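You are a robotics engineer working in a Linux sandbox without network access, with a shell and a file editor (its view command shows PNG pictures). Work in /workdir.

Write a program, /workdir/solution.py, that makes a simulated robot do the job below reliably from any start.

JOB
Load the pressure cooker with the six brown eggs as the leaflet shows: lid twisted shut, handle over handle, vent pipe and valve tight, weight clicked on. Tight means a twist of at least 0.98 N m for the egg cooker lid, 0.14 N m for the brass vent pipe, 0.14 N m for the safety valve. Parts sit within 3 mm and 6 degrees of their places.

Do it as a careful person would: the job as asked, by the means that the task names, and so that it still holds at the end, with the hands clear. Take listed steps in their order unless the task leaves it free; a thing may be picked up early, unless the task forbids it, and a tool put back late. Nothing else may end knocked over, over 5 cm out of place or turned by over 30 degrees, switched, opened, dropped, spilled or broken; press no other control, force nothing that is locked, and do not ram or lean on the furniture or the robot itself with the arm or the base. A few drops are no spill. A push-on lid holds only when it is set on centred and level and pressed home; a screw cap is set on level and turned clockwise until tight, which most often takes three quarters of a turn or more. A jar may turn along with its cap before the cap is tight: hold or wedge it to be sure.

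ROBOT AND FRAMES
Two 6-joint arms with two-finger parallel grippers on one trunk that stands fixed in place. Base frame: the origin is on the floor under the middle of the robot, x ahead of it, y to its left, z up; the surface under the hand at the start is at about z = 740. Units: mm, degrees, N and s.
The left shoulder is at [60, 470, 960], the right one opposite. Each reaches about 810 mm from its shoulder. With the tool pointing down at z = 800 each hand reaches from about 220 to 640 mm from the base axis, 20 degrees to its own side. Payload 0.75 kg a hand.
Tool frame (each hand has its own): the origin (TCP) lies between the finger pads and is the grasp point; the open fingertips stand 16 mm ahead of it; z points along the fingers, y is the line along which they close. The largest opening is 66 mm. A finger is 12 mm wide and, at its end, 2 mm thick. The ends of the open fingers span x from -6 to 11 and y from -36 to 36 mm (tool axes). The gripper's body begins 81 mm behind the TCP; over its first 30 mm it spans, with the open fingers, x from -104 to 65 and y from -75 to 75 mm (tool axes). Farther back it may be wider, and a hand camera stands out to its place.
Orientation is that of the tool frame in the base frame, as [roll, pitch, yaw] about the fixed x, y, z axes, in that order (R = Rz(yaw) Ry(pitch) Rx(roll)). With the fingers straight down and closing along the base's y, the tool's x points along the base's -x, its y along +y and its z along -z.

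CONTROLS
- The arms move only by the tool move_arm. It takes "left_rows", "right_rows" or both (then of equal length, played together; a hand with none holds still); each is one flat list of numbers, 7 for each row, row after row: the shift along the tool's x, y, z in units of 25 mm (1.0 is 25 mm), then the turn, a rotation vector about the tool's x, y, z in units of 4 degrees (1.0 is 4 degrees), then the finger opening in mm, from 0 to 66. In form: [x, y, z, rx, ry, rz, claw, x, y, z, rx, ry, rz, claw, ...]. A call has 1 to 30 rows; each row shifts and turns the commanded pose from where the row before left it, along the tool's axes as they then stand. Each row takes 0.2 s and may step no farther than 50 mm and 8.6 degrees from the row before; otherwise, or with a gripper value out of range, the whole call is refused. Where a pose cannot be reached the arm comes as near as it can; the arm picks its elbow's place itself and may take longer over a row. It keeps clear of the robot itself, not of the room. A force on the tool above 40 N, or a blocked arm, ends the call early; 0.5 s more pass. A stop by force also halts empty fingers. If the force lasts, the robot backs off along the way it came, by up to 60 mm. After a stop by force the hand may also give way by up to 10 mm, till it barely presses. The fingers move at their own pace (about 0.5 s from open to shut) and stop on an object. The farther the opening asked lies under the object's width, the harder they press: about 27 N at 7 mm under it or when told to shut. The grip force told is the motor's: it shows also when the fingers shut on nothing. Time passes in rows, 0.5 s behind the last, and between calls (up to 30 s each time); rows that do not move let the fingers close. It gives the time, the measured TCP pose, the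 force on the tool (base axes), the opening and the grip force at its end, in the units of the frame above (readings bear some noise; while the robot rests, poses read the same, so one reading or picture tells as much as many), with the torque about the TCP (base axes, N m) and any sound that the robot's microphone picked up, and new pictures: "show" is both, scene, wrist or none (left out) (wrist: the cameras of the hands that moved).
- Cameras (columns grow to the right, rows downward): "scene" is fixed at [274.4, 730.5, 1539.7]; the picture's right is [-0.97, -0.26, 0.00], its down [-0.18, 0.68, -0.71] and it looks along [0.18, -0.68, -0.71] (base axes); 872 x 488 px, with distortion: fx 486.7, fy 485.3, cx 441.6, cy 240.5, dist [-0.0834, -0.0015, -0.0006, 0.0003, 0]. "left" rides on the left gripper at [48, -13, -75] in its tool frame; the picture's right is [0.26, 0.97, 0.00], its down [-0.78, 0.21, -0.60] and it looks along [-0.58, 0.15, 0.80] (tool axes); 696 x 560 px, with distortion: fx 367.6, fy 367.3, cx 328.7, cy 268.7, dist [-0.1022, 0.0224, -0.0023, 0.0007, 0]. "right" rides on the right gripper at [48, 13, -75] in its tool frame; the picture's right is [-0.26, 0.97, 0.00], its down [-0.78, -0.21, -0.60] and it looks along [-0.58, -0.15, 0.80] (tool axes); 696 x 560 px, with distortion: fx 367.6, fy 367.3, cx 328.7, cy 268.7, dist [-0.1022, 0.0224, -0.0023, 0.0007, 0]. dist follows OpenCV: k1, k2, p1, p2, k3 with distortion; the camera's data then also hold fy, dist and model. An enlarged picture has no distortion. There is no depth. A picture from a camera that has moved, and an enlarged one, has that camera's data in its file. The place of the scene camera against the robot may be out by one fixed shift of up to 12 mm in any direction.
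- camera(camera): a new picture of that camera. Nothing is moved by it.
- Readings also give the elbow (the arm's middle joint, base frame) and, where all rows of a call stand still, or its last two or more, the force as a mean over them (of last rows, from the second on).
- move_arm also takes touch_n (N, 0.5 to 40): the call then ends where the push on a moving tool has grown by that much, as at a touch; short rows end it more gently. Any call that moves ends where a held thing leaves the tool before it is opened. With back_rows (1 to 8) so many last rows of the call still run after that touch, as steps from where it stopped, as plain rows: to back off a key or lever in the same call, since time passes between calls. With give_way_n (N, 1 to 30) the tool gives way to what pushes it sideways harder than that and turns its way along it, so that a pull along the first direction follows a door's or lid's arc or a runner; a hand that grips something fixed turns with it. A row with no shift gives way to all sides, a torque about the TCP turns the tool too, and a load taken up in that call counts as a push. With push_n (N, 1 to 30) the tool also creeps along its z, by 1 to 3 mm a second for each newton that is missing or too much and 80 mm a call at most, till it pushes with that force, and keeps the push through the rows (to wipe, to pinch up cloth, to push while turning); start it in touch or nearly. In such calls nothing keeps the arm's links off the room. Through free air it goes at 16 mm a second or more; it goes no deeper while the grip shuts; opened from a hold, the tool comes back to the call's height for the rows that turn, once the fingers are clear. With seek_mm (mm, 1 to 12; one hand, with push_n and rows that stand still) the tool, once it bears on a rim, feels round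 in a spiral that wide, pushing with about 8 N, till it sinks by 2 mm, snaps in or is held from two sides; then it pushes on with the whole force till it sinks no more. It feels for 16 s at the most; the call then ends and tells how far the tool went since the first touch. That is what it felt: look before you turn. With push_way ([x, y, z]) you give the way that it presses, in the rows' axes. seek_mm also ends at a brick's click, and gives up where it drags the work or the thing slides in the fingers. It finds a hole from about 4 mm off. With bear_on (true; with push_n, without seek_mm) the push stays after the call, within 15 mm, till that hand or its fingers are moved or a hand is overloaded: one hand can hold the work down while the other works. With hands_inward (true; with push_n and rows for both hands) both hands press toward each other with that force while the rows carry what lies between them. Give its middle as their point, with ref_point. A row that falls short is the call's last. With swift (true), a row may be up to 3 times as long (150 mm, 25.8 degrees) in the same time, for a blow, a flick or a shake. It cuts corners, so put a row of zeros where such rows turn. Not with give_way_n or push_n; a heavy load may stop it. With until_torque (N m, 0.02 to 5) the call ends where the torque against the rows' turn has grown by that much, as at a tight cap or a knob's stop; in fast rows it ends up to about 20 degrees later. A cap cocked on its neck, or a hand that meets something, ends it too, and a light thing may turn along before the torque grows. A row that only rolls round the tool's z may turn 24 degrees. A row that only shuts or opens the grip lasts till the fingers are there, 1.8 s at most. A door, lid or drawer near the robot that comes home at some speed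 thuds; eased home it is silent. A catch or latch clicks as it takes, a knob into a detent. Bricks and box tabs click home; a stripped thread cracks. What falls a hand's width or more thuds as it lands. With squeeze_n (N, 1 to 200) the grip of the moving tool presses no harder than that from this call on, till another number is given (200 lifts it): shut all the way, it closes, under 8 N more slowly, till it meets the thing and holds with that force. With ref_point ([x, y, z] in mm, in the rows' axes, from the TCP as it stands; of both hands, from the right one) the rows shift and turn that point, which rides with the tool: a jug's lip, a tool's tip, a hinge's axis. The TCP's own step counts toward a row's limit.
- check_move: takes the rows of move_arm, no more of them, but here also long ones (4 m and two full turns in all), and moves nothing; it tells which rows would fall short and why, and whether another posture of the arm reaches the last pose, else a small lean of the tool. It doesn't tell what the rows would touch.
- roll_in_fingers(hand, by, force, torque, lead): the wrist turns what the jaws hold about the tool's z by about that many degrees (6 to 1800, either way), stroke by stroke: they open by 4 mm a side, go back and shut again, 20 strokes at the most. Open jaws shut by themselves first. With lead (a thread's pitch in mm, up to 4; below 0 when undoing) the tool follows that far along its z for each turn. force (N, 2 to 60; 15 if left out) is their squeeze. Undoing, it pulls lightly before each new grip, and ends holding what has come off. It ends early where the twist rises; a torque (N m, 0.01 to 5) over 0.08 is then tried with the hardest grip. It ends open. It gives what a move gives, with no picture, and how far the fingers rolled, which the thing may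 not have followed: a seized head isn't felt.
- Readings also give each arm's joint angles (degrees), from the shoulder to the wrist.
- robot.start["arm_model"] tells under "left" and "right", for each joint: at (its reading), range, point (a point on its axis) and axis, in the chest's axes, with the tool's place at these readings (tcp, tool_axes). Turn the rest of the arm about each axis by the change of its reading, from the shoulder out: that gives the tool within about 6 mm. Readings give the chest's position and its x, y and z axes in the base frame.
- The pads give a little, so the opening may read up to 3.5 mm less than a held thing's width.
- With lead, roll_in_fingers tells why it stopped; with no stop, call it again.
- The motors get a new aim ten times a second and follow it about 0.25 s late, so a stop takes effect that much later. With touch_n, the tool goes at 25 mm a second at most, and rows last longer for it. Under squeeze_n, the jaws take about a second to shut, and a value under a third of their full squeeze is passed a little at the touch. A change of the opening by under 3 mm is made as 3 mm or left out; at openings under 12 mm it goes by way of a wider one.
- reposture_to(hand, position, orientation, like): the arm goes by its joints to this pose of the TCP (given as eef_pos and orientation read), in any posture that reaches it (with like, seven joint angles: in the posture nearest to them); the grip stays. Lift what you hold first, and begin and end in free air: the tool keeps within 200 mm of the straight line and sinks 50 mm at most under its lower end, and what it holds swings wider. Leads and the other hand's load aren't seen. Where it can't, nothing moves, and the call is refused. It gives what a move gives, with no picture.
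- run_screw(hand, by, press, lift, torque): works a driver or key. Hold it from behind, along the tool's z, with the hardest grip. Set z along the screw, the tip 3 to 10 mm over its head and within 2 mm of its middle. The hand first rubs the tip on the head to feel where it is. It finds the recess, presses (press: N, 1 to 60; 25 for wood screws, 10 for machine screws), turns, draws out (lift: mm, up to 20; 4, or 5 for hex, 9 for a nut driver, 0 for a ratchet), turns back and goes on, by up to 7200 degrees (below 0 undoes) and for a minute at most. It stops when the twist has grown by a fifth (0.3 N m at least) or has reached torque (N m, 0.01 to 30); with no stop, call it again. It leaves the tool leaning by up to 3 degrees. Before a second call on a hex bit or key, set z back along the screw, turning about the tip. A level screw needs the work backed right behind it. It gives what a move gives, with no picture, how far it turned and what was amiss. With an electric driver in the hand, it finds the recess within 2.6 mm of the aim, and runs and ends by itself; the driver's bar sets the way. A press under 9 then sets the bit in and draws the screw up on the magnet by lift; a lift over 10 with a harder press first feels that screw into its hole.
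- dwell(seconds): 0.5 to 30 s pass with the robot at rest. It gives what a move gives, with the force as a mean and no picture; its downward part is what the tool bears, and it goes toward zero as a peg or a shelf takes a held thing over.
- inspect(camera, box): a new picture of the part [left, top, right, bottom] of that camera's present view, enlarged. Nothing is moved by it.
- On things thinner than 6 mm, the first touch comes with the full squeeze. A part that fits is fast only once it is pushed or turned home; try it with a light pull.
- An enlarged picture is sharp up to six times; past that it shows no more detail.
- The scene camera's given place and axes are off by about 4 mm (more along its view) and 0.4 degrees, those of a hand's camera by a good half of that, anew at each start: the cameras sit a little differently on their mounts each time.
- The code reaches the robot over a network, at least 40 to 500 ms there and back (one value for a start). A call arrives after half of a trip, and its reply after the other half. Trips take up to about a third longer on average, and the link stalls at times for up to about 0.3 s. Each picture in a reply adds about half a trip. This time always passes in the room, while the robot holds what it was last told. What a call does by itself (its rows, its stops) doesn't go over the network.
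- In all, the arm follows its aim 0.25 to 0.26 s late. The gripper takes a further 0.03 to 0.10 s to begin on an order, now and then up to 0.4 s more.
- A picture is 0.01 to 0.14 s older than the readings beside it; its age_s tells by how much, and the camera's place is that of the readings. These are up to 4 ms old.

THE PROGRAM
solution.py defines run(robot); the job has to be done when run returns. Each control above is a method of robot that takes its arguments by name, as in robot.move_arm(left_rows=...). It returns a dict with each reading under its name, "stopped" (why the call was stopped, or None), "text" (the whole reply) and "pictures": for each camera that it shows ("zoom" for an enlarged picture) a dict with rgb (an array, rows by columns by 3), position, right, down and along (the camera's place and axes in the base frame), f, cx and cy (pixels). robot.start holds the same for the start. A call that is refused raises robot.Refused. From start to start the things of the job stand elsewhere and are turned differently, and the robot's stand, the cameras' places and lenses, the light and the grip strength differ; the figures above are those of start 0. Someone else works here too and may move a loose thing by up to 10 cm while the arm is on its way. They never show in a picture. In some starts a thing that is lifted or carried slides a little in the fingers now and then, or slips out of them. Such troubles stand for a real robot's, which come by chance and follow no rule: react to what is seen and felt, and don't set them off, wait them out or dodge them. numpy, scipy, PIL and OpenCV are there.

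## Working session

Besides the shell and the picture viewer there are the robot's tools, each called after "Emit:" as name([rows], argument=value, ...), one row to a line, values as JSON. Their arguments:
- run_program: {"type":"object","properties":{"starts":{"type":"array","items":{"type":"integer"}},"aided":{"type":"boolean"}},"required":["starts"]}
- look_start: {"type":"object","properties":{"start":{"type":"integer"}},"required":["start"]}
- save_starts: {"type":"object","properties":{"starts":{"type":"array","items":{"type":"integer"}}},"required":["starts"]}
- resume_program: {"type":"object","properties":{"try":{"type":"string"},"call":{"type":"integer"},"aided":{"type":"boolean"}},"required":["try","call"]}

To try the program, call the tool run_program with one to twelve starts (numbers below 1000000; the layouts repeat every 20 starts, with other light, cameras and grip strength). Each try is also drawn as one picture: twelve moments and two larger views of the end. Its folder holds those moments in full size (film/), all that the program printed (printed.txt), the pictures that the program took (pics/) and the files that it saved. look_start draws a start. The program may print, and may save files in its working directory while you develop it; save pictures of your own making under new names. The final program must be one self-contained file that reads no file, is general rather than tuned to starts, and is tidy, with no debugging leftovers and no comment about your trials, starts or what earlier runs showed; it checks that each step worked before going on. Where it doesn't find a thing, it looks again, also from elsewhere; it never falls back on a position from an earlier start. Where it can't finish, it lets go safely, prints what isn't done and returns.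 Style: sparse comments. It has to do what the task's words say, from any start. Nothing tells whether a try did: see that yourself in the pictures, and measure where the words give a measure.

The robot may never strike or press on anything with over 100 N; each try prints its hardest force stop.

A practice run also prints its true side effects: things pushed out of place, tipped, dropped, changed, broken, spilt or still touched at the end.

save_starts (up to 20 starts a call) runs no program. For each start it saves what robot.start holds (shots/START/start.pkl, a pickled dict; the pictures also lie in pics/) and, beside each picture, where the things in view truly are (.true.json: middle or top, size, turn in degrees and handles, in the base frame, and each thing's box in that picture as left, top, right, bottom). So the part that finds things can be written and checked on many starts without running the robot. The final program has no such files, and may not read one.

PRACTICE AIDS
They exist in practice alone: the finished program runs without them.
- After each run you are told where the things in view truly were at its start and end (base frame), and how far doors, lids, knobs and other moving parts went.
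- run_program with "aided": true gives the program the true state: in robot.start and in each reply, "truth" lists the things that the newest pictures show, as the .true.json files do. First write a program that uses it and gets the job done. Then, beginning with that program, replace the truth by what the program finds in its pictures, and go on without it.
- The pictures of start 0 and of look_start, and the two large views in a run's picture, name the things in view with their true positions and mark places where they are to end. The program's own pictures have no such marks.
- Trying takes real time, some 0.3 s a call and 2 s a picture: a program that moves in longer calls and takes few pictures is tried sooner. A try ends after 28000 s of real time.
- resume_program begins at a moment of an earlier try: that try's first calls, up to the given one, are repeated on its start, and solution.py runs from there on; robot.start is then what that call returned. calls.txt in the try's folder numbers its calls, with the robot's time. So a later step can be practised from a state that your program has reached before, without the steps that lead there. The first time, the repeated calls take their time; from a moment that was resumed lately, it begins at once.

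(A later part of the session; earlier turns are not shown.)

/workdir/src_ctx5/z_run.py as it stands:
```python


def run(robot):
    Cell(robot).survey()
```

```bash
cd /workdir; cat src/e_arm.py
```

```text
# ---------------------------------------------------------------- arms

class Arm:
    """Moves the true tool pose: allows for joint offsets, sag and the joints' dead band."""

    JOINTS = [0, 1, 3, 4, 5, 6]
    BAND = np.array([0.27, 0.85, 0.5, 0.17, 0.1, 0.34])
    FLEX = np.array([1.0] * 3 + [0.2] * 3)
    NOISE = np.array([0.55] * 3 + [0.12] * 3)

    def __init__(self, robot, side, world):
        self.robot, self.side, self.world = robot, side, world
        start, model = robot.start, robot.start['arm_model'][side]
        chest = frame(start['chest position'], np.array(start['chest axes']).T)
        self.zero, self.limits, points, axes = (np.array(model[key], float)[self.JOINTS]
                                                for key in ('at', 'range', 'point', 'axis'))
        self.points = apply(chest, points)
        self.axes = axes @ chest[:3, :3].T / norm(axes, axis=1)[:, None]
        self.tool = chest @ frame(model['tcp'], Rotation.from_matrix(np.array(model['tool_axes']).T).as_matrix())
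        self.shoulder = self.points[1]
        self.hand = np.sign(self.shoulder[1])
        self.offset = world.add([1.2, 1.2, 1.2, 2.5, 1.5, 2.0])
        self.flex = world.add(self.FLEX)
        self.seat = world.add([2.2] * 3 + [0.3] * 3)
        self.reading, self.load, self.snapped = self.tool, None, False
        self.read(start)
        camera = start['pictures'][side]
        view = Rotation.from_matrix(np.array([camera['right'], camera['down'], camera['along']]).T).as_matrix()
        self.mount = inverse(self.reading) @ frame(camera['position'], view)
        self.focal, self.centre = camera['f'], np.array([camera['cx'], camera['cy']])
        self.size = np.array(camera['rgb'].shape[1::-1])
        self.jaws = Thing(world, 'fingers', [])
        self.jaws.put(self.pose, 0, 0, 0, 0, self)
        self.jaws.shown, self.opening = False, 66.0
        self.drift = np.r_[0, -0.5, 0, -0.5, 0, 0, self.BAND]
        self.drift_cover = np.diag(np.r_[np.full(6, 0.4), 0.25 * self.BAND] ** 2)
        self.command, self.slack, self.synced = self.reading, np.zeros(6), True
        self.drags = [4.0]

    def forward(self, q):
        """Tool pose and Jacobian."""
        chain, axes, points = np.eye(4), np.empty((6, 3)), np.empty((6, 3))
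        for j in range(6):
            axes[j], points[j] = chain[:3, :3] @ self.axes[j], apply(chain, self.points[j])
            turn = rot(self.axes[j] * (q[j] - self.zero[j]))
            chain = chain @ frame(self.points[j] - turn @ self.points[j], turn)
        pose = chain @ self.tool
        return pose, np.vstack([np.radians(np.cross(axes, pose[:3, 3] - points)).T, axes.T])

    def solve(self, pose, q):
        for _ in range(30):
            reached, jacobian = self.forward(q)
            error = between(reached, pose)
            if np.abs(error).max() < 0.02:
                return q
            step = np.linalg.solve(jacobian.T @ jacobian + 1e-4 * np.eye(6), jacobian.T @ error)
            q = q + step * min(1, 25 / np.abs(step).max())
        return None

    def posture(self, pose, margin=0.0):
        """Joint readings that put the true tool at `pose` with the elbow up, or None."""
        wrist = apply(pose, [0, 0, -200]) - self.shoulder
        if not 200 < norm(wrist) < 600 - margin:
            return None
        pose = nudged(pose, -self.world.state[self.flex])
        outward = bearing(wrist)
        seed = np.array([-self.hand * outward, 20, 90, 0, 70, self.hand * wrap(bearing(-pose[:3, 0]) - outward)])
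        q = self.solve(pose, seed)
        if q is None:
            return None
        q = wrap(q - self.world.state[self.offset])
        inside = np.all((q > self.limits[:, 0] + 3) & (q < self.limits[:, 1] - 3))
        return q if inside and q[2] > 15 and q[4] > 15 and abs(q[3]) < 80 else None

    def read(self, reply):
        key = self.side + '_'
        axes = Rotation.from_euler('xyz', reply[key + 'orientation'], degrees=True).as_matrix()
        before, self.reading = self.reading, frame(reply[key + 'eef_pos'], axes)
        way = between(before, self.reading)
        self.world.reset(self.flex, self.FLEX, np.exp(-(norm(way[:3]) + 2 * norm(way[3:])) / 400))
        joints = np.array(reply[key + 'joint angles'], float)[self.JOINTS]
        refined = self.solve(self.reading, joints)
        self.q = joints if refined is None or np.abs(refined - joints).max() > 1 else refined
        self.gap, self.force = reply[key + 'finger_gap'], np.array(reply[key + 'force'])
        self.moment, self.reply = np.array(reply[key + 'moment']), reply  # dev
        self.snapped = self.snapped or 'snap' in reply['text'].partition('heard:')[2]

    def linked(self):
        """True tool pose, and how it depends on the filter's state."""
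        state = self.world.state
        pose, jacobian = self.forward(self.q + state[self.offset])
        link = np.zeros((6, len(state)))
        link[:, self.offset], link[:, self.flex] = jacobian, np.eye(6)
        return nudged(pose, state[self.flex]), link

    @property
    def pose(self):
        return self.linked()[0]

    @property
    def place(self):
        return self.pose[:3, 3]

    def camera_seat(self):
        return nudged(self.mount, self.world.state[self.seat])

    @property
    def camera(self):
        return self.pose @ self.camera_seat()

    def picture(self):
        """A new picture with the fingers masked. They also show how the camera sits."""
        picture = Picture(self.robot.camera(camera=self.side)['pictures'][self.side])
        if self.gap > 62 and not self.load:
            self.jaws.shape = [Wire(on_finger(edge, side, self.gap), closed=False)
                               for edge in FINGER_EDGES for side in (1, -1)]
            self.world.track(self, self.jaws, picture, 0.8)
        return self.masked(picture)

    def enlargement(self, place, pixels_per_mm=2.6):
        seen = apply(inverse(self.camera), place)
        half = self.size / 2 * min(0.95, self.focal / seen[2] / pixels_per_mm)
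        middle = np.clip(self.centre + self.focal * seen[:2] / seen[2], half, self.size - 1 - half)
        box = [int(v) for v in (*(middle - half), *(middle + half))]
        return self.masked(Picture(self.robot.inspect(camera=self.side, box=box)['pictures']['zoom']))

    def masked(self, picture):
        for piece in FINGER_BULK:
            for side in (1, -1):
                picture.block(apply(inverse(self.camera_seat()), on_finger(piece, side, self.gap)))
        return picture

    def learn(self, command, travel):
        """Updates sag and dead band from how far the joints stopped short of their command."""
        back = inverse(self.forward(self.q)[1])
        field = np.minimum(travel / 120 + 0.03, 3) * np.array([1.3] * 3 + [0.2] * 3) ** 2
        keep = np.r_[np.ones(6), np.full(6, np.exp(-travel / 600))]
        self.drift[6:] = self.BAND + keep[6:] * (self.drift[6:] - self.BAND)
        self.drift_cover *= np.outer(keep, keep)
        self.drift_cover[:6, :6] += back * field @ back.T
        self.drift_cover[6:, 6:] += np.diag((1 - keep[6:] ** 2) * (0.25 * self.BAND) ** 2)
        link = np.hstack([np.eye(6), np.diag(self.slack)])
        noise = back * self.NOISE ** 2 @ back.T + np.diag((self.BAND * (np.abs(self.slack) < 1)) ** 2)
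        gain = self.drift_cover @ link.T @ inverse(link @ self.drift_cover @ link.T + noise)
        self.drift += gain @ (command - self.q - link @ self.drift)
        self.drift_cover -= gain @ link @ self.drift_cover

    def loosen(self, degrees):
        self.drift_cover[:6, :6] += np.diag((degrees * np.array([0.2, 1, 1, 0.7, 0.7, 0.2])) ** 2)

    def aim(self, q):
        return q + self.drift[:6] + self.drift[6:] * self.slack

    def resync(self):
        """The robot has set its own aim: the next free move tells where that lies."""
        self.command, self.slack, self.synced = self.reading, np.zeros(6), False

    def send(self, poses, **options):
        """Plays commanded poses. True if the call ran through."""
        for first in range(0, len(poses), 30):
            rows, last = [], self.command
            for pose in poses[first:first + 30]:
                step = both(last[:3, :3].T) @ between(last, pose)
                rows += [*(step[:3] / 25), *(step[3:] / 4), self.opening]
                last = pose
            reply = self.robot.move_arm(**{self.side + '_rows': [float(v) for v in rows]}, **options)
            self.command = last
            self.read(reply)
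            stopped = reply['stopped'] or 'out of reach' in reply['text']
            if stopped:
                self.resync()
            if self.load and not self.holding:
                raise Mishap(f'the {self.load.name} slipped out')
            if stopped:
                return False
        return True

    @property
    def holding(self):
        return self.gap > self.held_gap - 5

    @property
    def support(self):
        """Upward force on the hand beyond the friction of a descent."""
        return self.force[2] - np.percentile(self.drags[-9:], 70)

    def follow(self, path, touch=None, **options):
        """Takes the joints along `path`. With `touch`, False if that many newtons hold the hand up."""
        poses, last, start = [self.command], self.q, self.reading
        for q in path:
            self.slack = np.clip(self.slack + (q - last) / 0.12, -1, 1)
            pose, last = self.forward(self.aim(q))[0], q
            step = between(poses[-1], pose)
            parts = int(max(norm(step[:3]) / 48, norm(step[3:]) / 8.3)) + 1
            poses += [nudged(poses[-1], step * k / parts) for k in range(1, parts)] + [pose]
        through = self.send(poses[1:], **options)
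        if not through and touch is None:
            raise Mishap(f'the {self.side} arm was stopped on its way')
        end = self.forward(last)[0]
        way, self.lag = between(start, end), between(self.reading, end)
        free = through and (touch is None or self.support < touch)
        if free and self.synced:
            self.learn(self.aim(last), norm(way[:3]) + 2 * norm(way[3:]))
            if way[2] < -2 * span(way) - 3 and (touch is None or self.support < 1):
                self.drags.append(self.force[2])
        elif free and touch is None:
            self.command, self.synced = self.forward(self.aim(self.q))[0], True
            self.loosen(0.2)
        return free

    def go(self, pose, speed=40.0, **options):
        """Moves the true tool in a straight line to `pose`, `speed` mm a row at most."""
        goal = self.posture(pose)
        if goal is None:
            raise Mishap(f'the {self.side} hand cannot reach {pose[:3, 3].round()}')
        start, end = self.forward(self.q)[0], self.forward(goal)[0]
        via = [self.forward(self.q + (goal - self.q) * t)[0] for t in np.linspace(0, 1, 5)]
        turn = sum(norm(between(a, b)[3:]) for a, b in zip(via, via[1:]))
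        count = int(1.25 * max(norm(end[:3, 3] - start[:3, 3]) / speed, turn / min(7.5, speed / 3))) + 1
        path = []
        for t in np.arange(1, count + 1) / count:
            t -= 0.04 * np.sin(2 * np.pi * t)
            q = self.q + (goal - self.q) * t
            on_line = self.solve(frame(start[:3, 3] * (1 - t) + end[:3, 3] * t, self.forward(q)[0][:3, :3]), q)
            path.append(q if on_line is None else on_line)
        return self.follow(path, **options)

    def haul(self, poses):
        """Goes through `poses` against the drag of what the hand pushes along."""
        path = [self.posture(pose) for pose in poses]
        if any(q is None for q in path):
            raise Mishap(f'the {self.side} hand cannot follow that path')
        self.follow(path, touch=-np.inf)

    def near(self, pose):
        """`pose`, drawn towards the shoulder as far as it takes to reach it."""
        for _ in range(20):
            if self.posture(pose, 4) is not None:
                break
            pose = moved(pose, 8 * heading(bearing(self.shoulder - pose[:3, 3])))
        return pose

    def rise(self, height, speed=20.0):
        if height > 0:
            self.go(self.near(moved(self.pose, height * UP)), speed)

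    def lower(self, pose, beyond=0.0, step=8.0, touch=3.0):
        """Comes straight down to `pose`, or `beyond` it, in short steps. False where it meets something."""
        height = self.place[2] - pose[2, 3]
        for up in np.linspace(height, -beyond, int(max(height + beyond, 0) / step) + 2)[1:]:
            if not self.go(moved(pose, up * UP), 5, touch=touch):
                return False
        return True

    def settle(self, pose, tolerance=1.0):
        """Corrects until the tool stands at `pose`."""
        for _ in range(5):
            error = between(self.pose, pose)
            if span(error) < tolerance and abs(error[2]) < 1.5 * tolerance:
                return
            self.go(pose, 5)

    def relax(self):
        """Takes the strain off the joints, so that the hand stays put when it lets go."""
        if self.synced:
            self.slack = np.zeros(6)
            self.send([self.forward(self.aim(self.q))[0]])

    def strain(self, rise):
        """Aims so much higher while something may hold the hand. Returns how far it went."""
        before = self.place[2]
        self.go(moved(self.pose, rise * UP), touch=-np.inf)
        return self.place[2] - before

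    def press(self, force):
        self.send([self.command] * 12, push_n=force)
        self.resync()

    def roll(self, angle, step=23.0, **options):
        """Turns the wrist alone, clockwise as the hand looks. False if the turn was stopped."""
        rows = int(abs(angle) / step) + 1
        self.slack[5] = -np.sign(angle)
        return self.send([self.command @ flat([0, 0, 0], angle * (k + 1) / rows) for k in range(rows)], **options)

    def carrying(self, place, yaw):
        """The tool pose, with its -x along `yaw`, that holds the load upright at `place`."""
        grip = inverse(self.load.local)
        return flat(place, yaw - bearing(-grip[:3, 0])) @ grip

    def bulk(self, gap):
        """Points all over the hand and its load, in tool axes."""
        load = [apply(self.load.local, solid.points[::3] * [part, part, 1])
                for solid in self.load.solids for part in np.linspace(0.5, 1, 6)] if self.load else []
        return np.vstack([hand_points(gap), *load])

    def take(self, thing):
        self.load, self.held_gap, self.empty_drags = thing, self.gap, self.drags
        self.drags = [np.median(self.drags[-9:]) - thing.heft]
        self.loosen(0.2 * thing.heft)

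    def unload(self):
        self.loosen(0.2 * self.load.heft)
        self.load, self.drags = None, self.empty_drags

    def fingers(self, opening, rows=1, **options):
        self.opening = float(opening)
        self.send([self.command] * rows, **options)

    def shut(self, squeeze):
        self.fingers(0, squeeze_n=squeeze)
        for _ in range(4):
            before = self.gap
            self.fingers(0, 2)
            if abs(self.gap - before) < 0.4:
                break
```

```bash
cd /workdir; cat src/f_cell.py
```

```text
# ---------------------------------------------------------------- looking and handling

class Cell:
    """Both arms and the parts, with what every step needs: looking, reaching, gripping."""

    # x, y (towards the arm's own side), z, yaw and lean of the hand; the first four are always taken
    VIEWS = [(330, 290, 1060, 0, 0), (370, 150, 1050, -35, 8), (450, 250, 1020, -75, 10), (440, 230, 1020, 70, -10),
             (460, 280, 1050, 0, 0), (350, 400, 1030, 0, 0), (350, 160, 1030, 0, 0), (480, 400, 1030, -40, 0),
             (400, 330, 980, 30, -10), (380, 100, 1040, -60, 5)]

    def __init__(self, robot):
        self.robot, self.world = robot, World()
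        world = self.world
        self.left, self.right = Arm(robot, 'left', world), Arm(robot, 'right', world)
        self.pot = Thing(world, 'pot', POT, period=360)
        self.lid = Thing(world, 'lid', LID, period=360, width=27.5, heft=3)
        self.rack = Thing(world, 'rack', RACK, period=60, width=21, heft=1.2)
        self.eggs = [Thing(world, 'egg', EGG, 33, tint=RED, width=42, squeeze=8, heft=0.6) for _ in range(6)]
        self.pipe = Thing(world, 'vent pipe', PIPE, STAND_TOP, tint=YELLOW, width=22.5)
        self.valve = Thing(world, 'safety valve', VALVE, STAND_TOP, 60, RED, width=23.5)
        self.weight = Thing(world, 'weight', WEIGHT, tint=BLACK, width=27, heft=0.7)
        self.parts = [self.pot, self.lid, self.rack, *self.eggs, self.pipe, self.valve, self.weight]
        for part in (self.pipe, self.valve):
            part.stand = Thing(world, 'stand', STAND)
        self.view, self.lost = None, []

    # ------------------------------------------------------------ looking

    def look(self, arm):
        """Takes a picture and refines all that it shows. Returns the things seen."""
        self.view = arm.picture()
        things = sorted(self.world.present(), key=lambda thing: (not thing.carried, -thing.radius))
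        for thing in things:
            thing.disturb(0.1 * thing.carried)
        return [thing for thing in things if thing.watched and self.world.track(arm, thing, self.view)]

    def sees(self, arm, thing=None):
        """Looks, and tells whether the thing or a large part in it shows. The hand's load has to."""
        for _ in range(2):
            seen = self.look(arm)
            if not arm.load or arm.load in seen:
                return any(other is thing or other.holder is thing and other.radius > 50 for other in seen)
        raise Mishap(f'the {arm.load.name} does not sit well in the hand')

    def scan(self, arm, thing, around, reach):
        """Searches the last picture. For a small thing, the patches of its colour are enlarged."""
        if not thing.tint:
            return bool(self.world.search(arm, [thing], self.view, around, reach))
        camera, spots = arm.camera, []
        others = [other for other in self.world.present() if other is not thing and not other.carried]
        for ray in self.view.patches(thing.tint, 1.5 * thing.radius / norm(around - camera[:3, 3]))[:30]:
            line = apply(camera, np.arange(50, 700, 2)[:, None] * ray / norm(ray))
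            heights = np.array([line[:, 2] - BOARD] + [other.distance(line) for other in others])
            hit = (heights.min(0) < 1).argmax()
            under, spot = heights[:, hit].argmin(), line[max(0, hit - int(thing.width / 4))]
            if hit and within_table(spot) and span(spot - around) < reach and not (under and others[under - 1].tint):
                spots.append(spot)
        return any(self.world.tumbled(arm, thing, arm.enlargement(spot), spot) for spot in spots[:3])

    def view_from(self, arm, number):
        x, y, z, yaw, lean = self.VIEWS[number]
        self.travel(arm, down([x, y * arm.hand, z], yaw * arm.hand, lean))

    def survey(self):
        self.park(self.left)
        for arm, kinds in ((self.right, [[self.rack], [self.pot], self.eggs]),
                           (self.left, [[self.lid], [self.valve], [self.weight], [self.pipe]])):
            for number in range(len(self.VIEWS)):
                if number >= 4 and all(thing.base is not None for kind in kinds for thing in kind):
                    break
                self.view_from(arm, number)
                self.look(arm)
                for kind in kinds:
                    missing = [thing for thing in kind if thing.base is None]
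                    if missing and not self.world.search(arm, missing, self.view, arm.place, 400) and number >= 3:
                        self.scan(arm, missing[0], np.r_[arm.place[:2], BOARD], 400)
            self.park(arm)
        missing = [part.name for part in self.parts if part.base is None]
        if missing:
            raise Trouble('not found: ' + ', '.join(missing))
        self.eggs.sort(key=lambda egg: -span(egg.place - self.right.shoulder))
        for part in self.parts:
            part.home = self.footing(part)

    def find(self, arm, thing):
        """Looks at a thing. If it is not where it was, looks around for it and returns False."""
        before = thing.place
        if self.sees(arm, thing):
            return norm(thing.place - before) < 12
        if not self.scan(arm, thing, before, 135):
            self.hunt(arm, thing, before)
        return False

    def hunt(self, arm, thing, around):
        outward = bearing(around - arm.shoulder)
        for yaw, back in ((0, 50), (70, 50), (-70, 50), (0, 150), (140, 40), (-140, 40), (0, -40)):
            self.travel(arm, arm.near(down([*(around - back * heading(outward + yaw))[:2], 1010], outward + yaw)))
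            if self.sees(arm, thing) or self.scan(arm, thing, around, 180):
                return
        for number in range(len(self.VIEWS)):
            self.view_from(arm, number)
            if self.sees(arm, thing) or self.scan(arm, thing, around, 400):
                return
        raise Trouble(f'the {thing.name} cannot be found')

    # ------------------------------------------------------------ getting there

    def travel(self, arm, pose, speed=40.0):
        """Goes up, over everything, and down to `pose`."""
        top = max([BOARD] + [thing.heights()[1] for thing in self.world.present() if not thing.carried])
        height = top + 17 - min((arm.bulk(arm.gap) @ end[2, :3]).min() for end in (arm.pose, pose))
        if span(pose[:3, 3] - arm.place) > 12 or norm(between(arm.pose, pose)[3:]) > 8:
            arm.rise(height - arm.place[2], 0.6 * speed)
            if pose[2, 3] < height:
                arm.go(arm.near(moved(pose, (height - pose[2, 3]) * UP)), speed)
        arm.go(pose, speed)

    def bring(self, arm, pose, target, speed):
        """Travels to `pose()`, which depends on the target's place, until the target is seen there."""
        for _ in range(4):
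            self.travel(arm, pose(), speed)
            if self.find(arm, target):
                return
        raise Mishap(f'the {target.name} does not stay in place')

    def park(self, arm):
        arm.rise(980 - arm.place[2])
        arm.go(down([260, 400 * arm.hand, 1060], 0))

    def watch(self, arm, place, yaw, away=290, height=1020):
        """Brings a free hand to where its camera overlooks `place` along `yaw`."""
        arm.opening = 66.0
        self.travel(arm, arm.near(down([*(place - away * heading(yaw))[:2], height], yaw, 10)))

    def room(self, arm, pose, gap, thing, lift):
        """How far the hand at `pose` stays from the board and the other things; -inf if out of reach."""
        if arm.posture(pose, 8) is None or arm.posture(moved(pose, lift * UP), 4) is None:
            return -np.inf
        bulk = arm.bulk(gap)
        points = apply(pose, bulk)
        rooms = [other.distance(points).min() for other in self.world.present()
                 if other not in (thing, thing.stand) and not other.carried]
        return min(points[bulk[:, 2] < -40, 2].min() - BOARD, *rooms)

    def choose(self, arm, thing, grips, gap, lift):
        """The first of the grips (poses relative to the thing) that is in reach and has room."""
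        rooms = []
        for grip in grips:
            rooms.append(self.room(arm, self.footing(thing) @ grip, gap, thing, lift))
            if rooms[-1] > 6:
                break
        if max(rooms) < 0:
            raise Mishap(f'there is no way to take the {thing.name}')
        return grips[np.argmax(rooms)]

    @staticmethod
    def footing(thing):
        """Level axes at the thing; for a fallen one at its waist, with x towards its top."""
        if thing.fallen:
            return flat(apply(thing.pose, thing.waist), bearing(thing.pose[:3, 2]) * (slant(thing.pose) < 160))
        return flat(thing.place, thing.yaw if thing.period else 0)

    # ------------------------------------------------------------ gripping

    def reach(self, arm, thing, grips, gap, lift):
        """Brings the open fingers round a thing, looking at it on the way down."""
        fallen = thing.fallen

        def hand(back):
            pose = self.footing(thing) @ grip
            return moved(pose, back * (UP if tilt(pose) < 36 else -pose[:3, 2]))

        for _ in range(5):
            if thing.fallen != fallen:
                break
            grip = self.choose(arm, thing, grips, gap, lift)
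            arm.opening = 66.0
            self.travel(arm, arm.near(hand(85)))
            if not self.find(arm, thing) or thing.fallen != fallen:
                continue
            arm.opening = gap
            arm.go(hand(45), 20)
            if not self.find(arm, thing):
                continue
            if arm.lower(hand(0)) or arm.place[2] < hand(0)[2, 3] + 2.5:
                return
            arm.rise(50)
            thing.disturb()
        raise Mishap(f'the hand does not get to the {thing.name}')

    def grasp(self, arm, thing, grips, width, lift):
        self.reach(arm, thing, grips, min(66, width + 16), lift)
        arm.shut(thing.squeeze)
        if abs(arm.gap - width) > 4:
            thing.disturb()
            if thing.tint and not thing.holder:
                self.lose(arm, thing)
            raise Mishap(f'the grip on the {thing.name} missed')

    def pick(self, arm, thing, grips, lift):
        self.grasp(arm, thing, grips, thing.width, lift)
        if not (thing.holder or thing.fallen):
            thing.home = self.footing(thing)
            if thing.stand:
                thing.stand.put(thing.home, 1.5, 0)
        thing.put(thing.pose, 1.5, 2, 1.5, 1.5, arm)
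        arm.take(thing)
        self.note('gripped', thing)  # dev
        arm.rise(lift, 12)
        self.sees(arm)
        self.note('lifted', thing)  # dev

    def release(self, arm, opening, onto=None, shift=1.5, turn=2.0, rise=1.5, lean=0.3):
        """Opens the hand on a thing that has been set down."""
        thing = arm.load
        thing.put(flat(thing.place, thing.yaw), shift, turn, rise, lean, onto)
        arm.unload()
        arm.fingers(opening, 3)

    # ------------------------------------------------------------ putting things right

    def lose(self, arm, thing):
        """Notes a thing that has to be looked for, somewhere under the place where it last was."""
        if thing.tint or span(thing.place - self.pot.place) > 40:
            thing.put(flat([*thing.place[:2], BOARD + thing.rest], thing.yaw), 4, 4, 2, 2)
        else:
            seat = LID_SEAT if thing is self.lid else FLOOR
            thing.put(flat(self.pot.place + seat * UP, thing.yaw), 5, 4, 5, 3, self.pot)
        thing.shown = not thing.tint
        self.lost.append((arm, thing))

    def home(self, thing):
        return thing.stand.place if thing.stand in self.world.present() else thing.home[:3, 3]

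    def set_home(self, arm):
        """Lowers the load upright onto the place it first came from."""
        thing = arm.load
        first = bearing(-(thing.home @ inverse(thing.local))[:3, 0])

        def hand(height, yaw):
            return arm.carrying(self.home(thing) + height * UP, yaw)

        for yaw in sorted(first + np.arange(-180, 180, 15), key=lambda yaw: abs(yaw - first)):
            if self.room(arm, hand(0, yaw), thing.width + 16, thing, 60) > 2:
                break
        else:
            raise Mishap(f'there is no room to put the {thing.name} back')
        self.travel(arm, arm.near(hand(55, yaw)), 20)
        for attempt in range(3):
            self.look(arm)
            arm.go(hand(28, yaw), 8)
            self.look(arm)
            self.note('over home', thing)  # dev
            if arm.lower(hand(13, yaw)):
                arm.settle(hand(12, yaw))
                arm.lower(hand(0, yaw), 6, 3)
            self.note(f'home {thing.place - self.home(thing)}', thing)  # dev
            if not thing.stand or thing.place[2] < self.home(thing)[2] + STUD / 2:
                return

    def let_go(self, arm):
        if arm.load:
            self.lose(arm, arm.load)
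            arm.unload()
        arm.relax()
        arm.fingers(min(66, max(arm.gap + 16, 36)), 3)
        arm.rise(60, 10)
        arm.opening = 66.0

    def recover(self):
        """Leaves both hands empty and clear of the work."""
        for arm in (self.right, self.left):
            try:
                if arm.load and arm.holding:
                    self.set_home(arm)
            except Mishap:
                with suppress(Mishap):
                    arm.lower(moved(arm.pose, (BOARD - arm.load.heights()[0]) * UP))
            self.let_go(arm)
            self.park(arm)

    def retrieve(self):
        """Finds what got lost, and stands up what has fallen."""
        for _ in range(5):
            while self.lost:
                arm, thing = self.lost[-1]
                self.hunt(arm, thing, thing.place)
                thing.shown = True
                self.lost.pop()
                self.note('found', thing)  # dev
                if not thing.fallen:
                    self.park(arm)
            for thing in self.parts:
                if thing.fallen:
                    self.stand_up(self.right if thing in self.eggs else self.left, thing)
                    break
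            else:
                return
        raise Mishap('a part stays on its side')

    def stand_up(self, arm, thing):
        """Takes a fallen thing home upright, or else lays it on a clear place from where that can be done."""
        angle, footing = slant(thing.pose), self.footing(thing)
        vacant = (self.rack if arm is self.right else self.lid).home[:3, 3]
        clear = vacant + 50 * heading(bearing(arm.shoulder - vacant)) + thing.width / 2 * UP

        def grip(lean, flip=0):
            return down([0, 0, 0], 180, lean) @ flat([0, 0, 0.17 * thing.width - 17.5], flip) @ frame([-3, 0, 0])

        def free(pose):
            return self.room(arm, pose, thing.width + 16, thing, 60) > 5

        leans = sorted(range(-45, 56, 5), key=lambda lean: abs(lean - min(angle / 2 + 5, 50)))
        takes = [(flat([0, 0, 0], turn), grip(lean, flip)) for flip in (0, 180) for lean in leans
                 for turn in range(0, 360, 360 if angle < 160 else 45)]
        takes = [(turn, held) for turn, held in takes if free(footing @ turn @ held)]
        upright = [flat(self.home(thing) + thing.waist, yaw) @ frame(axes=rot([0, -angle, 0]))
                   for yaw in range(0, 360, 20)]
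        lying = [flat(clear, yaw) @ frame(axes=rot([0, 90 - angle, 0])) for yaw in range(0, 360, 20)
                 if all(free(flat(clear, yaw + play) @ grip(50)) for play in (-15, 15))]
        for goals in (upright, lying):
            for (turn, held), goal in product(takes, goals):
                if free(goal @ held):
                    print('stand up', angle, goals is upright, tilt(held), tilt(goal @ held))  # dev
                    self.pick(arm, thing, [turn @ held], 50)
                    if goals is upright:
                        self.set_home(arm)
                    else:
                        self.travel(arm, moved(goal @ held, 30 * UP), 20)
                        arm.lower(goal @ held, 8, 4)
                    return self.let_go(arm)
        raise Trouble(f'the fallen {thing.name} cannot be taken')
```

```bash
cd /workdir; cat src/g_job.py src/z_run.py
```

```text
# ---------------------------------------------------------------- the job

class Job(Cell):
    HITCH, PIVOT = 178.0, 30.0
    EGG_LEAN, EGG_SEAT = -6.0, 17.2
    TWIST, LEVER = 24.5, 150.0
    TIGHT = 0.2

    def work(self):
        steps = [('finding the parts', self.survey), ('the rack into the pot', self.load_rack),
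                 *[(f'egg {k + 1} into the rack', partial(self.load_egg, k)) for k in range(6)],
                 ('the lid onto the pot', self.put_lid_on), ('twisting the lid shut', self.shut_lid),
                 ('screwing the vent pipe in', partial(self.screw_in, self.pipe, CENTRE_BOSS)),
                 ('screwing the safety valve in', partial(self.screw_in, self.valve, VALVE_BOSS)),
                 ('clicking the weight on', self.fit_weight)]
        steps = steps[self.done:]  # dev
        try:
            while steps:
                self.persist(steps[0][1])
                steps.pop(0)
                self.mark(steps)  # dev
        except (Trouble, self.robot.Refused) as trouble:
            print(f'Stopped: {trouble}. Not done: ' + ', '.join(name for name, _ in steps))
        self.recover()

    def persist(self, step):
        for self.attempt in range(7):
            try:
                if self.attempt:
                    self.recover()
                    self.retrieve()
                return step()
            except Mishap as mishap:
                print(f'Again: {mishap}')
        raise Trouble('too many attempts')

    def demand(self, met, fault):
        """A fine tolerance is worth two more attempts; after them the fault is only told."""
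        if not met and self.attempt < 2:
            raise Mishap(fault)
        if not met:
            print(f'Not right: {fault}')

    # ------------------------------------------------------------ sliding the pot

    def station(self, arm, reach, others):
        """The free place nearest to the pot where `arm` reaches all over it."""
        ring = np.vstack([lathe([(95, z)], 36) for z in (5, 17, 30)])
        stands = np.array([part.home[:3, 3] for part in (*self.eggs, self.pipe, self.valve)])
        places = [np.array([x, y, BOARD]) for x in stands[:, 0].min() + np.arange(55, 160, 5)
                  for y in range(-300, 301, 5)]
        for place in sorted(places, key=lambda place: span(place - self.pot.place)
                            + 12 * max(0, span(place - arm.shoulder) - reach)):
            if (min(span(place - stand) for stand in stands) > 130
                    and min(thing.distance(ring + place).min() for thing in others) > 14):
                return place
        raise Trouble('there is no room for the pot')

    def grip_pot(self):
        grips = [down([self.HITCH, 0, 76], 180, lean) for lean in (0, -12, -24, 12)]
        self.grasp(self.right, self.pot, grips, 29, 30)
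        self.hitch = inverse(self.right.pose) @ self.pot.pose

    def slide_pot(self, place, yaw=None):
        """Slides the gripped pot like a trailer: along its handle, or about a point just beyond its middle."""
        arm, pot = self.right, self.pot

        def pivot():
            return pot.place - self.PIVOT * heading(pot.yaw)

        def move(shift, turn):
            start, centre = flat([*pot.place[:2], BOARD], pot.yaw) @ inverse(self.hitch), pivot()
            count = int(max(span(shift) / 10, abs(turn) / 3)) + 1
            poses = [moved(turned(start, centre, turn * k / count * UP), shift * k / count) for k in range(1, count + 1)]
            arm.haul(poses)
            if span(arm.lag) > 5:
                arm.haul([moved(poses[-1], arm.lag[:3] * [part, part, 0]) for part in (0.5, 1)])
            reached = arm.pose @ self.hitch
            pot.put(flat([*reached[:2, 3], BOARD], bearing(reached[:3, 0])), 5, 3, 0.4, 0.4)

        way = place - self.PIVOT * heading(pot.yaw if yaw is None else yaw) - pivot()
        if span(way) > 15:
            move(np.zeros(3), wrap(bearing(way) - pot.yaw, 180))
            move(heading(pot.yaw) * (way @ heading(pot.yaw)), 0)
        if yaw is not None:
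            move(np.zeros(3), wrap(yaw - pot.yaw))
        arm.relax()
        arm.fingers(56, 2)
        arm.rise(90)
        yaw = pot.yaw - 180
        self.travel(arm, arm.near(down([*(pot.place - 170 * heading(yaw))[:2], 1020], yaw, 5)))
        self.find(arm, pot)
        self.note('slid', pot)  # dev

    def fetch_pot(self):
        """Brings the pot within the right arm's reach."""
        for _ in range(3):
            if span(self.pot.place - self.right.shoulder) < 548:
                return
            others = [thing for thing in (self.lid, self.rack, self.weight, *self.eggs) if not thing.holder]
            place = self.station(self.right, 522, others)
            if span(place - self.pot.place) < 22:
                return
            self.grip_pot()
            self.slide_pot(place)
        raise Trouble('the pot does not come within reach')

    # ------------------------------------------------------------ rack and eggs

    def load_rack(self):
        arm, rack, pot = self.right, self.rack, self.pot
        self.fetch_pot()
        outward = bearing(rack.place - arm.shoulder) - rack.yaw
        grips = [down([0, 0, 86], outward + turn, lean) @ frame([-3, 0, 0])
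                 for lean in (0, 12, 24) for turn in (0, 30, -30)]
        self.pick(arm, rack, grips, 120)
        self.watch(self.left, pot.place, -75)
        self.find(self.left, pot)
        yaw = rack.yaw + wrap(pot.yaw + 30 - rack.yaw, 60) - pot.yaw

        def hand(height):
            return flat(pot.place + height * UP, pot.yaw + yaw) @ inverse(rack.local)

        self.travel(arm, hand(POT_TOP + 35), 25)
        self.sees(arm)
        if not self.find(self.left, pot):
            raise Mishap('the pot was moved')
        if arm.lower(hand(60)):
            self.sees(arm)
            arm.lower(hand(FLOOR), 10)
        self.sees(arm)
        self.note('set down', rack)  # dev
        if rack.place[2] > BOARD + FLOOR + 6:
            raise Mishap('the rack does not go down into the pot')
        self.release(arm, 45, pot)
        arm.rise(90)
        self.look(self.left)
        self.park(self.left)
        seen = rack in self.look(arm)
        self.note(f'left {rack.local[:3, 3]} {wrap(rack.yaw - pot.yaw - 30, 60):.1f}', rack)  # dev
        self.note('left', pot)  # dev
        self.demand(seen and span(rack.place - pot.place) < 2.3 and abs(wrap(rack.yaw - pot.yaw - 30, 60)) < 2.5,
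                    'the rack is not centred in the pot')

    def hole(self, number):
        """Where an egg sits, and the way from there to the pot's middle."""
        first = self.pot.yaw + wrap(self.rack.yaw - self.pot.yaw - 30, 60) + 30
        way = heading(first + 60 * number)
        return self.rack.place + HOLE_RING * way + (PLATE + self.EGG_SEAT) * UP, bearing(-way)

    def load_egg(self, number):
        arm, egg = self.right, self.eggs[number]
        self.fetch_pot()
        outward = bearing(egg.place - arm.shoulder)
        roll = wrap(self.hole(number)[1] - bearing(self.pot.place - arm.shoulder))
        yaws = sorted(range(0, 360, 15), key=lambda yaw: abs(wrap(yaw - outward) - np.clip(roll, -130, 130)))
        grips = [down([0, 0, -1.5], yaw, self.EGG_LEAN) @ frame([-3, 0, -11.5]) for yaw in yaws]
        self.pick(arm, egg, grips, 45)

        def hand(height):
            place, yaw = self.hole(number)
            pose = down([0, 0, 0], yaw, self.EGG_LEAN)
            if tilt(pose @ egg.local) > 4:
                return arm.carrying(place + height * UP, yaw)
            return moved(pose, place + height * UP - apply(pose, egg.local[:3, 3]))

        self.bring(arm, partial(hand, 100), self.pot, 28)
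        self.bring(arm, partial(hand, 55), self.pot, 12)
        self.note('over', egg)  # dev
        if tilt(hand(0)) > 16:
            raise Mishap('the egg has turned in the fingers')
        if arm.lower(hand(10)):
            arm.lower(hand(0), 1, 4)
        self.note(f'set down {egg.place - self.hole(number)[0]}', egg)  # dev
        if norm(egg.place - self.hole(number)[0]) > 5:
            self.sees(arm)
            if norm(egg.place - self.hole(number)[0]) > 5:
                raise Mishap('the egg does not go into its hole')
        self.release(arm, 50, self.rack, lean=2)
        self.rack.disturb(0.2)
        arm.rise(8, 5)
        arm.rise(90, 10)
        seen = egg in self.look(arm)
        self.note(f'left {seen} {egg.place - self.hole(number)[0]}', egg)  # dev
        self.demand(seen and norm(egg.place - self.hole(number)[0]) < 3 and tilt(egg.pose) < 6,
                    f'egg {number + 1} does not sit upright in its hole')

    # ------------------------------------------------------------ the lid

    def twist(self):
        """How far the lid's handle still stands from the pot's."""
        return wrap(self.lid.yaw - self.pot.yaw)

    def put_lid_on(self):
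        """The left hand lifts the lid out of the way, and the right slides the pot under it."""
        arm, lid, pot = self.left, self.lid, self.pot
        place = self.station(arm, 535, [self.weight])
        yaw = bearing(self.right.shoulder - place) + 25
        away = span(place - pot.place) > 35 or abs(wrap(pot.yaw - yaw)) > 20
        if away:
            self.grip_pot()
        grips = [down([65, 0, 40.5], 0, lean) @ frame([-3, 0, -12]) for lean in (15, 25)]
        self.pick(arm, lid, grips, 60 if lid.holder else 150)
        if away:
            self.slide_pot(place, yaw)
        self.watch(self.right, pot.place, pot.yaw + 150, 250, 980)
        self.find(self.right, pot)

        def hand(height):
            return flat(pot.place + (LID_SEAT + height) * UP, pot.yaw + self.TWIST) @ inverse(lid.local)

        arm.go(arm.near(hand(65)), 20)
        arm.go(hand(40), 8)
        self.sees(arm)
        if not self.find(self.right, pot):
            raise Mishap('the pot was moved')
        self.note('over', lid)  # dev
        arm.lower(hand(22))
        self.look(self.right)
        self.note('close', lid)  # dev
        arm.settle(hand(14))
        arm.lower(hand(0), 6, 5)
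        self.note('set down', lid)  # dev
        self.release(arm, 50, pot, 1.5, 1.5, 3, 1.5)
        arm.rise(70, 10)
        seen = lid in self.look(self.right) + self.look(arm)
        self.note(f'released {lid.local[:3, 3]} {self.twist():.1f}', lid)  # dev
        self.note('released', pot)  # dev
        self.demand(seen and norm(lid.local[:3, 3] - LID_SEAT * UP) < 3.5 and tilt(lid.local) < 1.5
                    and abs(self.twist() - self.TWIST) < 3, 'the lid does not sit on the pot')

    def turn_lid(self):
        """The left hand holds the pot's ear while the right pushes the lid's handle round."""
        arm, lid, pot = self.right, self.lid, self.pot
        ears = [down([-117, 0, 82], 0, lean) @ frame([-3, 0, -13]) for lean in (25, 35)]
        self.grasp(self.left, pot, ears, 59, 45)
        self.reach(arm, lid, [down([self.LEVER, 0, 36], 180, lean) for lean in (0, 12, 24)], 44, 45)
        start, centre, turn = arm.pose, pot.place, self.twist() + 6
        self.note('ready', lid)  # dev
        arm.haul([turned(start, centre, -angle * UP) for angle in np.linspace(0, turn, 25)[1:]])
        self.note('turning', lid)  # dev
        self.note('turning', pot)  # dev
        lid.put(pot.pose @ flat(LID_SEAT * UP, 3), 0.5, 3, 0.5, 0.2, pot)
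        pot.disturb()
        arm.relax()
        arm.fingers(66)
        self.left.fingers(66, 2)
        self.left.rise(70)
        arm.rise(60)
        self.look(self.left)
        self.look(arm)
        self.note('turned', lid)  # dev
        self.note('turned', pot)  # dev

    def scissors(self, radius=140.0, roll=14.0):
        """The grip across both handles, rolled so that it can press the lid's past the pot's."""
        tips = np.array([radius, (radius * np.radians(self.twist()) + 6) / 2, 79])
        return [turned(down(tips, 180, lean) @ frame([-3, 0, -17.5]), tips, [roll, 0, 0]) for lean in (0, 12)]

    def shut_lid(self):
        arm, lid, pot = self.right, self.lid, self.pot
        for _ in range(3):
            if self.twist() > 8:
                self.turn_lid()
        self.reach(arm, pot, self.scissors(), 66, 45)
        arm.shut(20)
        arm.relax()
        arm.shut(20)
        twist = (arm.gap - 38.4) / 2.5
        self.note(f'tight {twist}', lid)  # dev
        self.note('tight', pot)  # dev
        arm.fingers(66, 2)
        arm.rise(85)
        if not -2.6 < twist < 5.5:
            print('Not right: the lid does not come tight with its handle over the pot\'s')
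        self.seal(twist)
        self.find(arm, lid)
        self.park(arm)

    def seal(self, twist):
        """From now on the lid stands for the whole cooker."""
        lid, pot = self.lid, self.pot
        lid.put(flat([*lid.place[:2], BOARD + LID_SEAT], pot.yaw + twist), 3, 3, 0.5)
        pot.put(lid.pose @ flat(-LID_SEAT * UP, -twist), 0, 0, 0, 0, lid)
        lid.rest, pot.watched = LID_SEAT, False
        for thing in (self.rack, *self.eggs):
            thing.shown = False

    # ------------------------------------------------------------ pipe, valve and weight

    def boss(self, at):
        return apply(self.lid.pose, at)

    def insert(self, at, turn, entry, rest):
        """Lowers the held part over a boss. It touches at the height `entry` and should sink to `rest`."""
        arm, part = self.left, self.left.load

        def hand(height, aside=0):
            place = self.boss(at)
            return arm.carrying(place + height * UP + aside, bearing(place - arm.shoulder) + turn)

        self.bring(arm, partial(hand, entry + 50), self.lid, 25)
        for attempt in range(5):
            self.bring(arm, partial(hand, entry + 22), self.lid, 8)
            self.note('over', part)  # dev
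            self.note('over', self.lid)  # dev
            aside = 1.5 * (attempt > 1) * heading(120 * attempt)
            arm.lower(hand(entry + 4, aside), step=6)
            arm.settle(hand(entry + 3, aside))
            arm.lower(hand(rest, aside), 8, 3, 4)
            self.note(f'in {part.place - self.boss(at)}', part)  # dev
            if part.place[2] - self.boss(at)[2] < (entry + rest) / 2:
                return
        raise Mishap(f'the {part.name} does not go in')

    def collar_grips(self, part):
        outward = bearing(part.place - self.left.shoulder) - bearing(self.footing(part)[:3, 0])
        yaws = sorted(range(30, 360, 60), key=lambda yaw: abs(wrap(yaw - outward - 40)))
        return [down([0, 0, 2], yaw) @ frame([-0.7, 0, -17.5]) for yaw in yaws]

    def stroke(self, speed):
        """Turns the gripped part as far as the wrist goes. True if it is tight."""
        arm = self.left
        if arm.roll(60 * ((arm.q[5] + 164) // 60), speed, until_torque=self.TIGHT):
            return False
        arm.roll(-1)
        before = arm.q[5]
        return not arm.roll(8, 1, until_torque=self.TIGHT) and before - arm.q[5] < 4

    def start_screw(self, part, at):
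        arm = self.left
        self.pick(arm, part, self.collar_grips(part), 40)
        for _ in range(3):
            self.insert(at, 150, STUD, 4.5)
            if tilt(part.local) > 4:
                raise Mishap(f'the {part.name} has turned in the fingers')
            self.stroke(12)
            self.lid.disturb(0.3)
            self.sees(arm)
            self.note(f'started {part.place - self.boss(at)}', part)  # dev
            if part.place[2] - self.boss(at)[2] < 5 or arm.strain(9) < 4:
                arm.relax()
                self.release(arm, 36, self.lid)
                return
        raise Mishap(f'the thread of the {part.name} does not take')

    def screw_in(self, part, at):
        arm, lid = self.left, self.lid
        if part.holder is lid:
            self.reach(arm, part, self.collar_grips(part), 36, 40)
        else:
            self.start_screw(part, at)
        for _ in range(9):
            part.put(flat(self.boss(at) + 1.5 * UP, bearing(arm.pose[:3, 1])), 0.5, 3, 1.5, holder=lid)
            arm.roll(-60 * ((168 - arm.q[5]) // 60))
            lid.disturb(0.6)
            if part not in self.look(arm):
                raise Mishap(f'the {part.name} is not between the fingers')
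            tips = [*part.place[:2], self.boss(at)[2] + 2.5]
            arm.settle(down(tips, bearing(-arm.pose[:3, 0])) @ frame([-0.5, 0, -17.5]))
            arm.relax()
            arm.shut(200)
            if abs(arm.gap - part.width) > 4:
                raise Mishap(f'the grip on the {part.name} missed')
            tight = self.stroke(3.5)
            self.note(f'turn {tight}', part)  # dev
            arm.relax()
            arm.fingers(36)
            if tight:
                break
        else:
            raise Trouble(f'the {part.name} does not get tight')
        part.put(flat(self.boss(at), bearing(arm.pose[:3, 1])), 0.5, 3, 1.5, holder=lid)
        arm.rise(70)
        lid.disturb(2.5)
        self.find(arm, lid)
        self.note(f'tight {part.place - self.boss(at)}', part)  # dev
        self.note('tight', lid)  # dev
        self.demand(norm(part.place - self.boss(at)) < 2.5, f'the {part.name} is not down on its boss')

    def fit_weight(self):
        arm, weight = self.left, self.weight
        if weight.holder is not self.lid:
            outward = bearing(weight.place - arm.shoulder)
            yaws = sorted(range(0, 360, 15), key=lambda yaw: abs(wrap(yaw - outward)))
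            grips = [down([0, 0, height], yaw, lean) @ frame([-1.5, 0, -17.5])
                     for lean in (0, 15, 30) for height in (7, 13) for yaw in yaws]
            self.pick(arm, weight, grips, 40)
            arm.snapped = False
            self.insert(CENTRE_BOSS, 40, PIPE_TOP, 15)
            self.release(arm, 44, self.lid, 0.7, 2, 2)
            arm.rise(50)

        def hand(height):
            top = self.boss(CENTRE_BOSS)
            top[2] = weight.heights()[1] + height
            return down(top, bearing(top - arm.shoulder)) @ frame([-3, 0, -17.5])

        for force in (27, 30, 33):
            self.bring(arm, partial(hand, 30), self.lid, 20)
            arm.fingers(0, 3)
            arm.lower(hand(4))
            arm.settle(hand(3))
            arm.lower(hand(0), 6, 3)
            self.note('to press', weight)  # dev
            arm.press(force)
            self.note('pressed', weight)  # dev
            arm.rise(100)
            if arm.snapped:
                break
        else:
            raise Trouble('the weight does not click')
        self.find(arm, self.lid)
        self.note(f'end {weight.place - self.boss(CENTRE_BOSS)}', weight)  # dev


def run(robot):
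    Job(robot).work()
```

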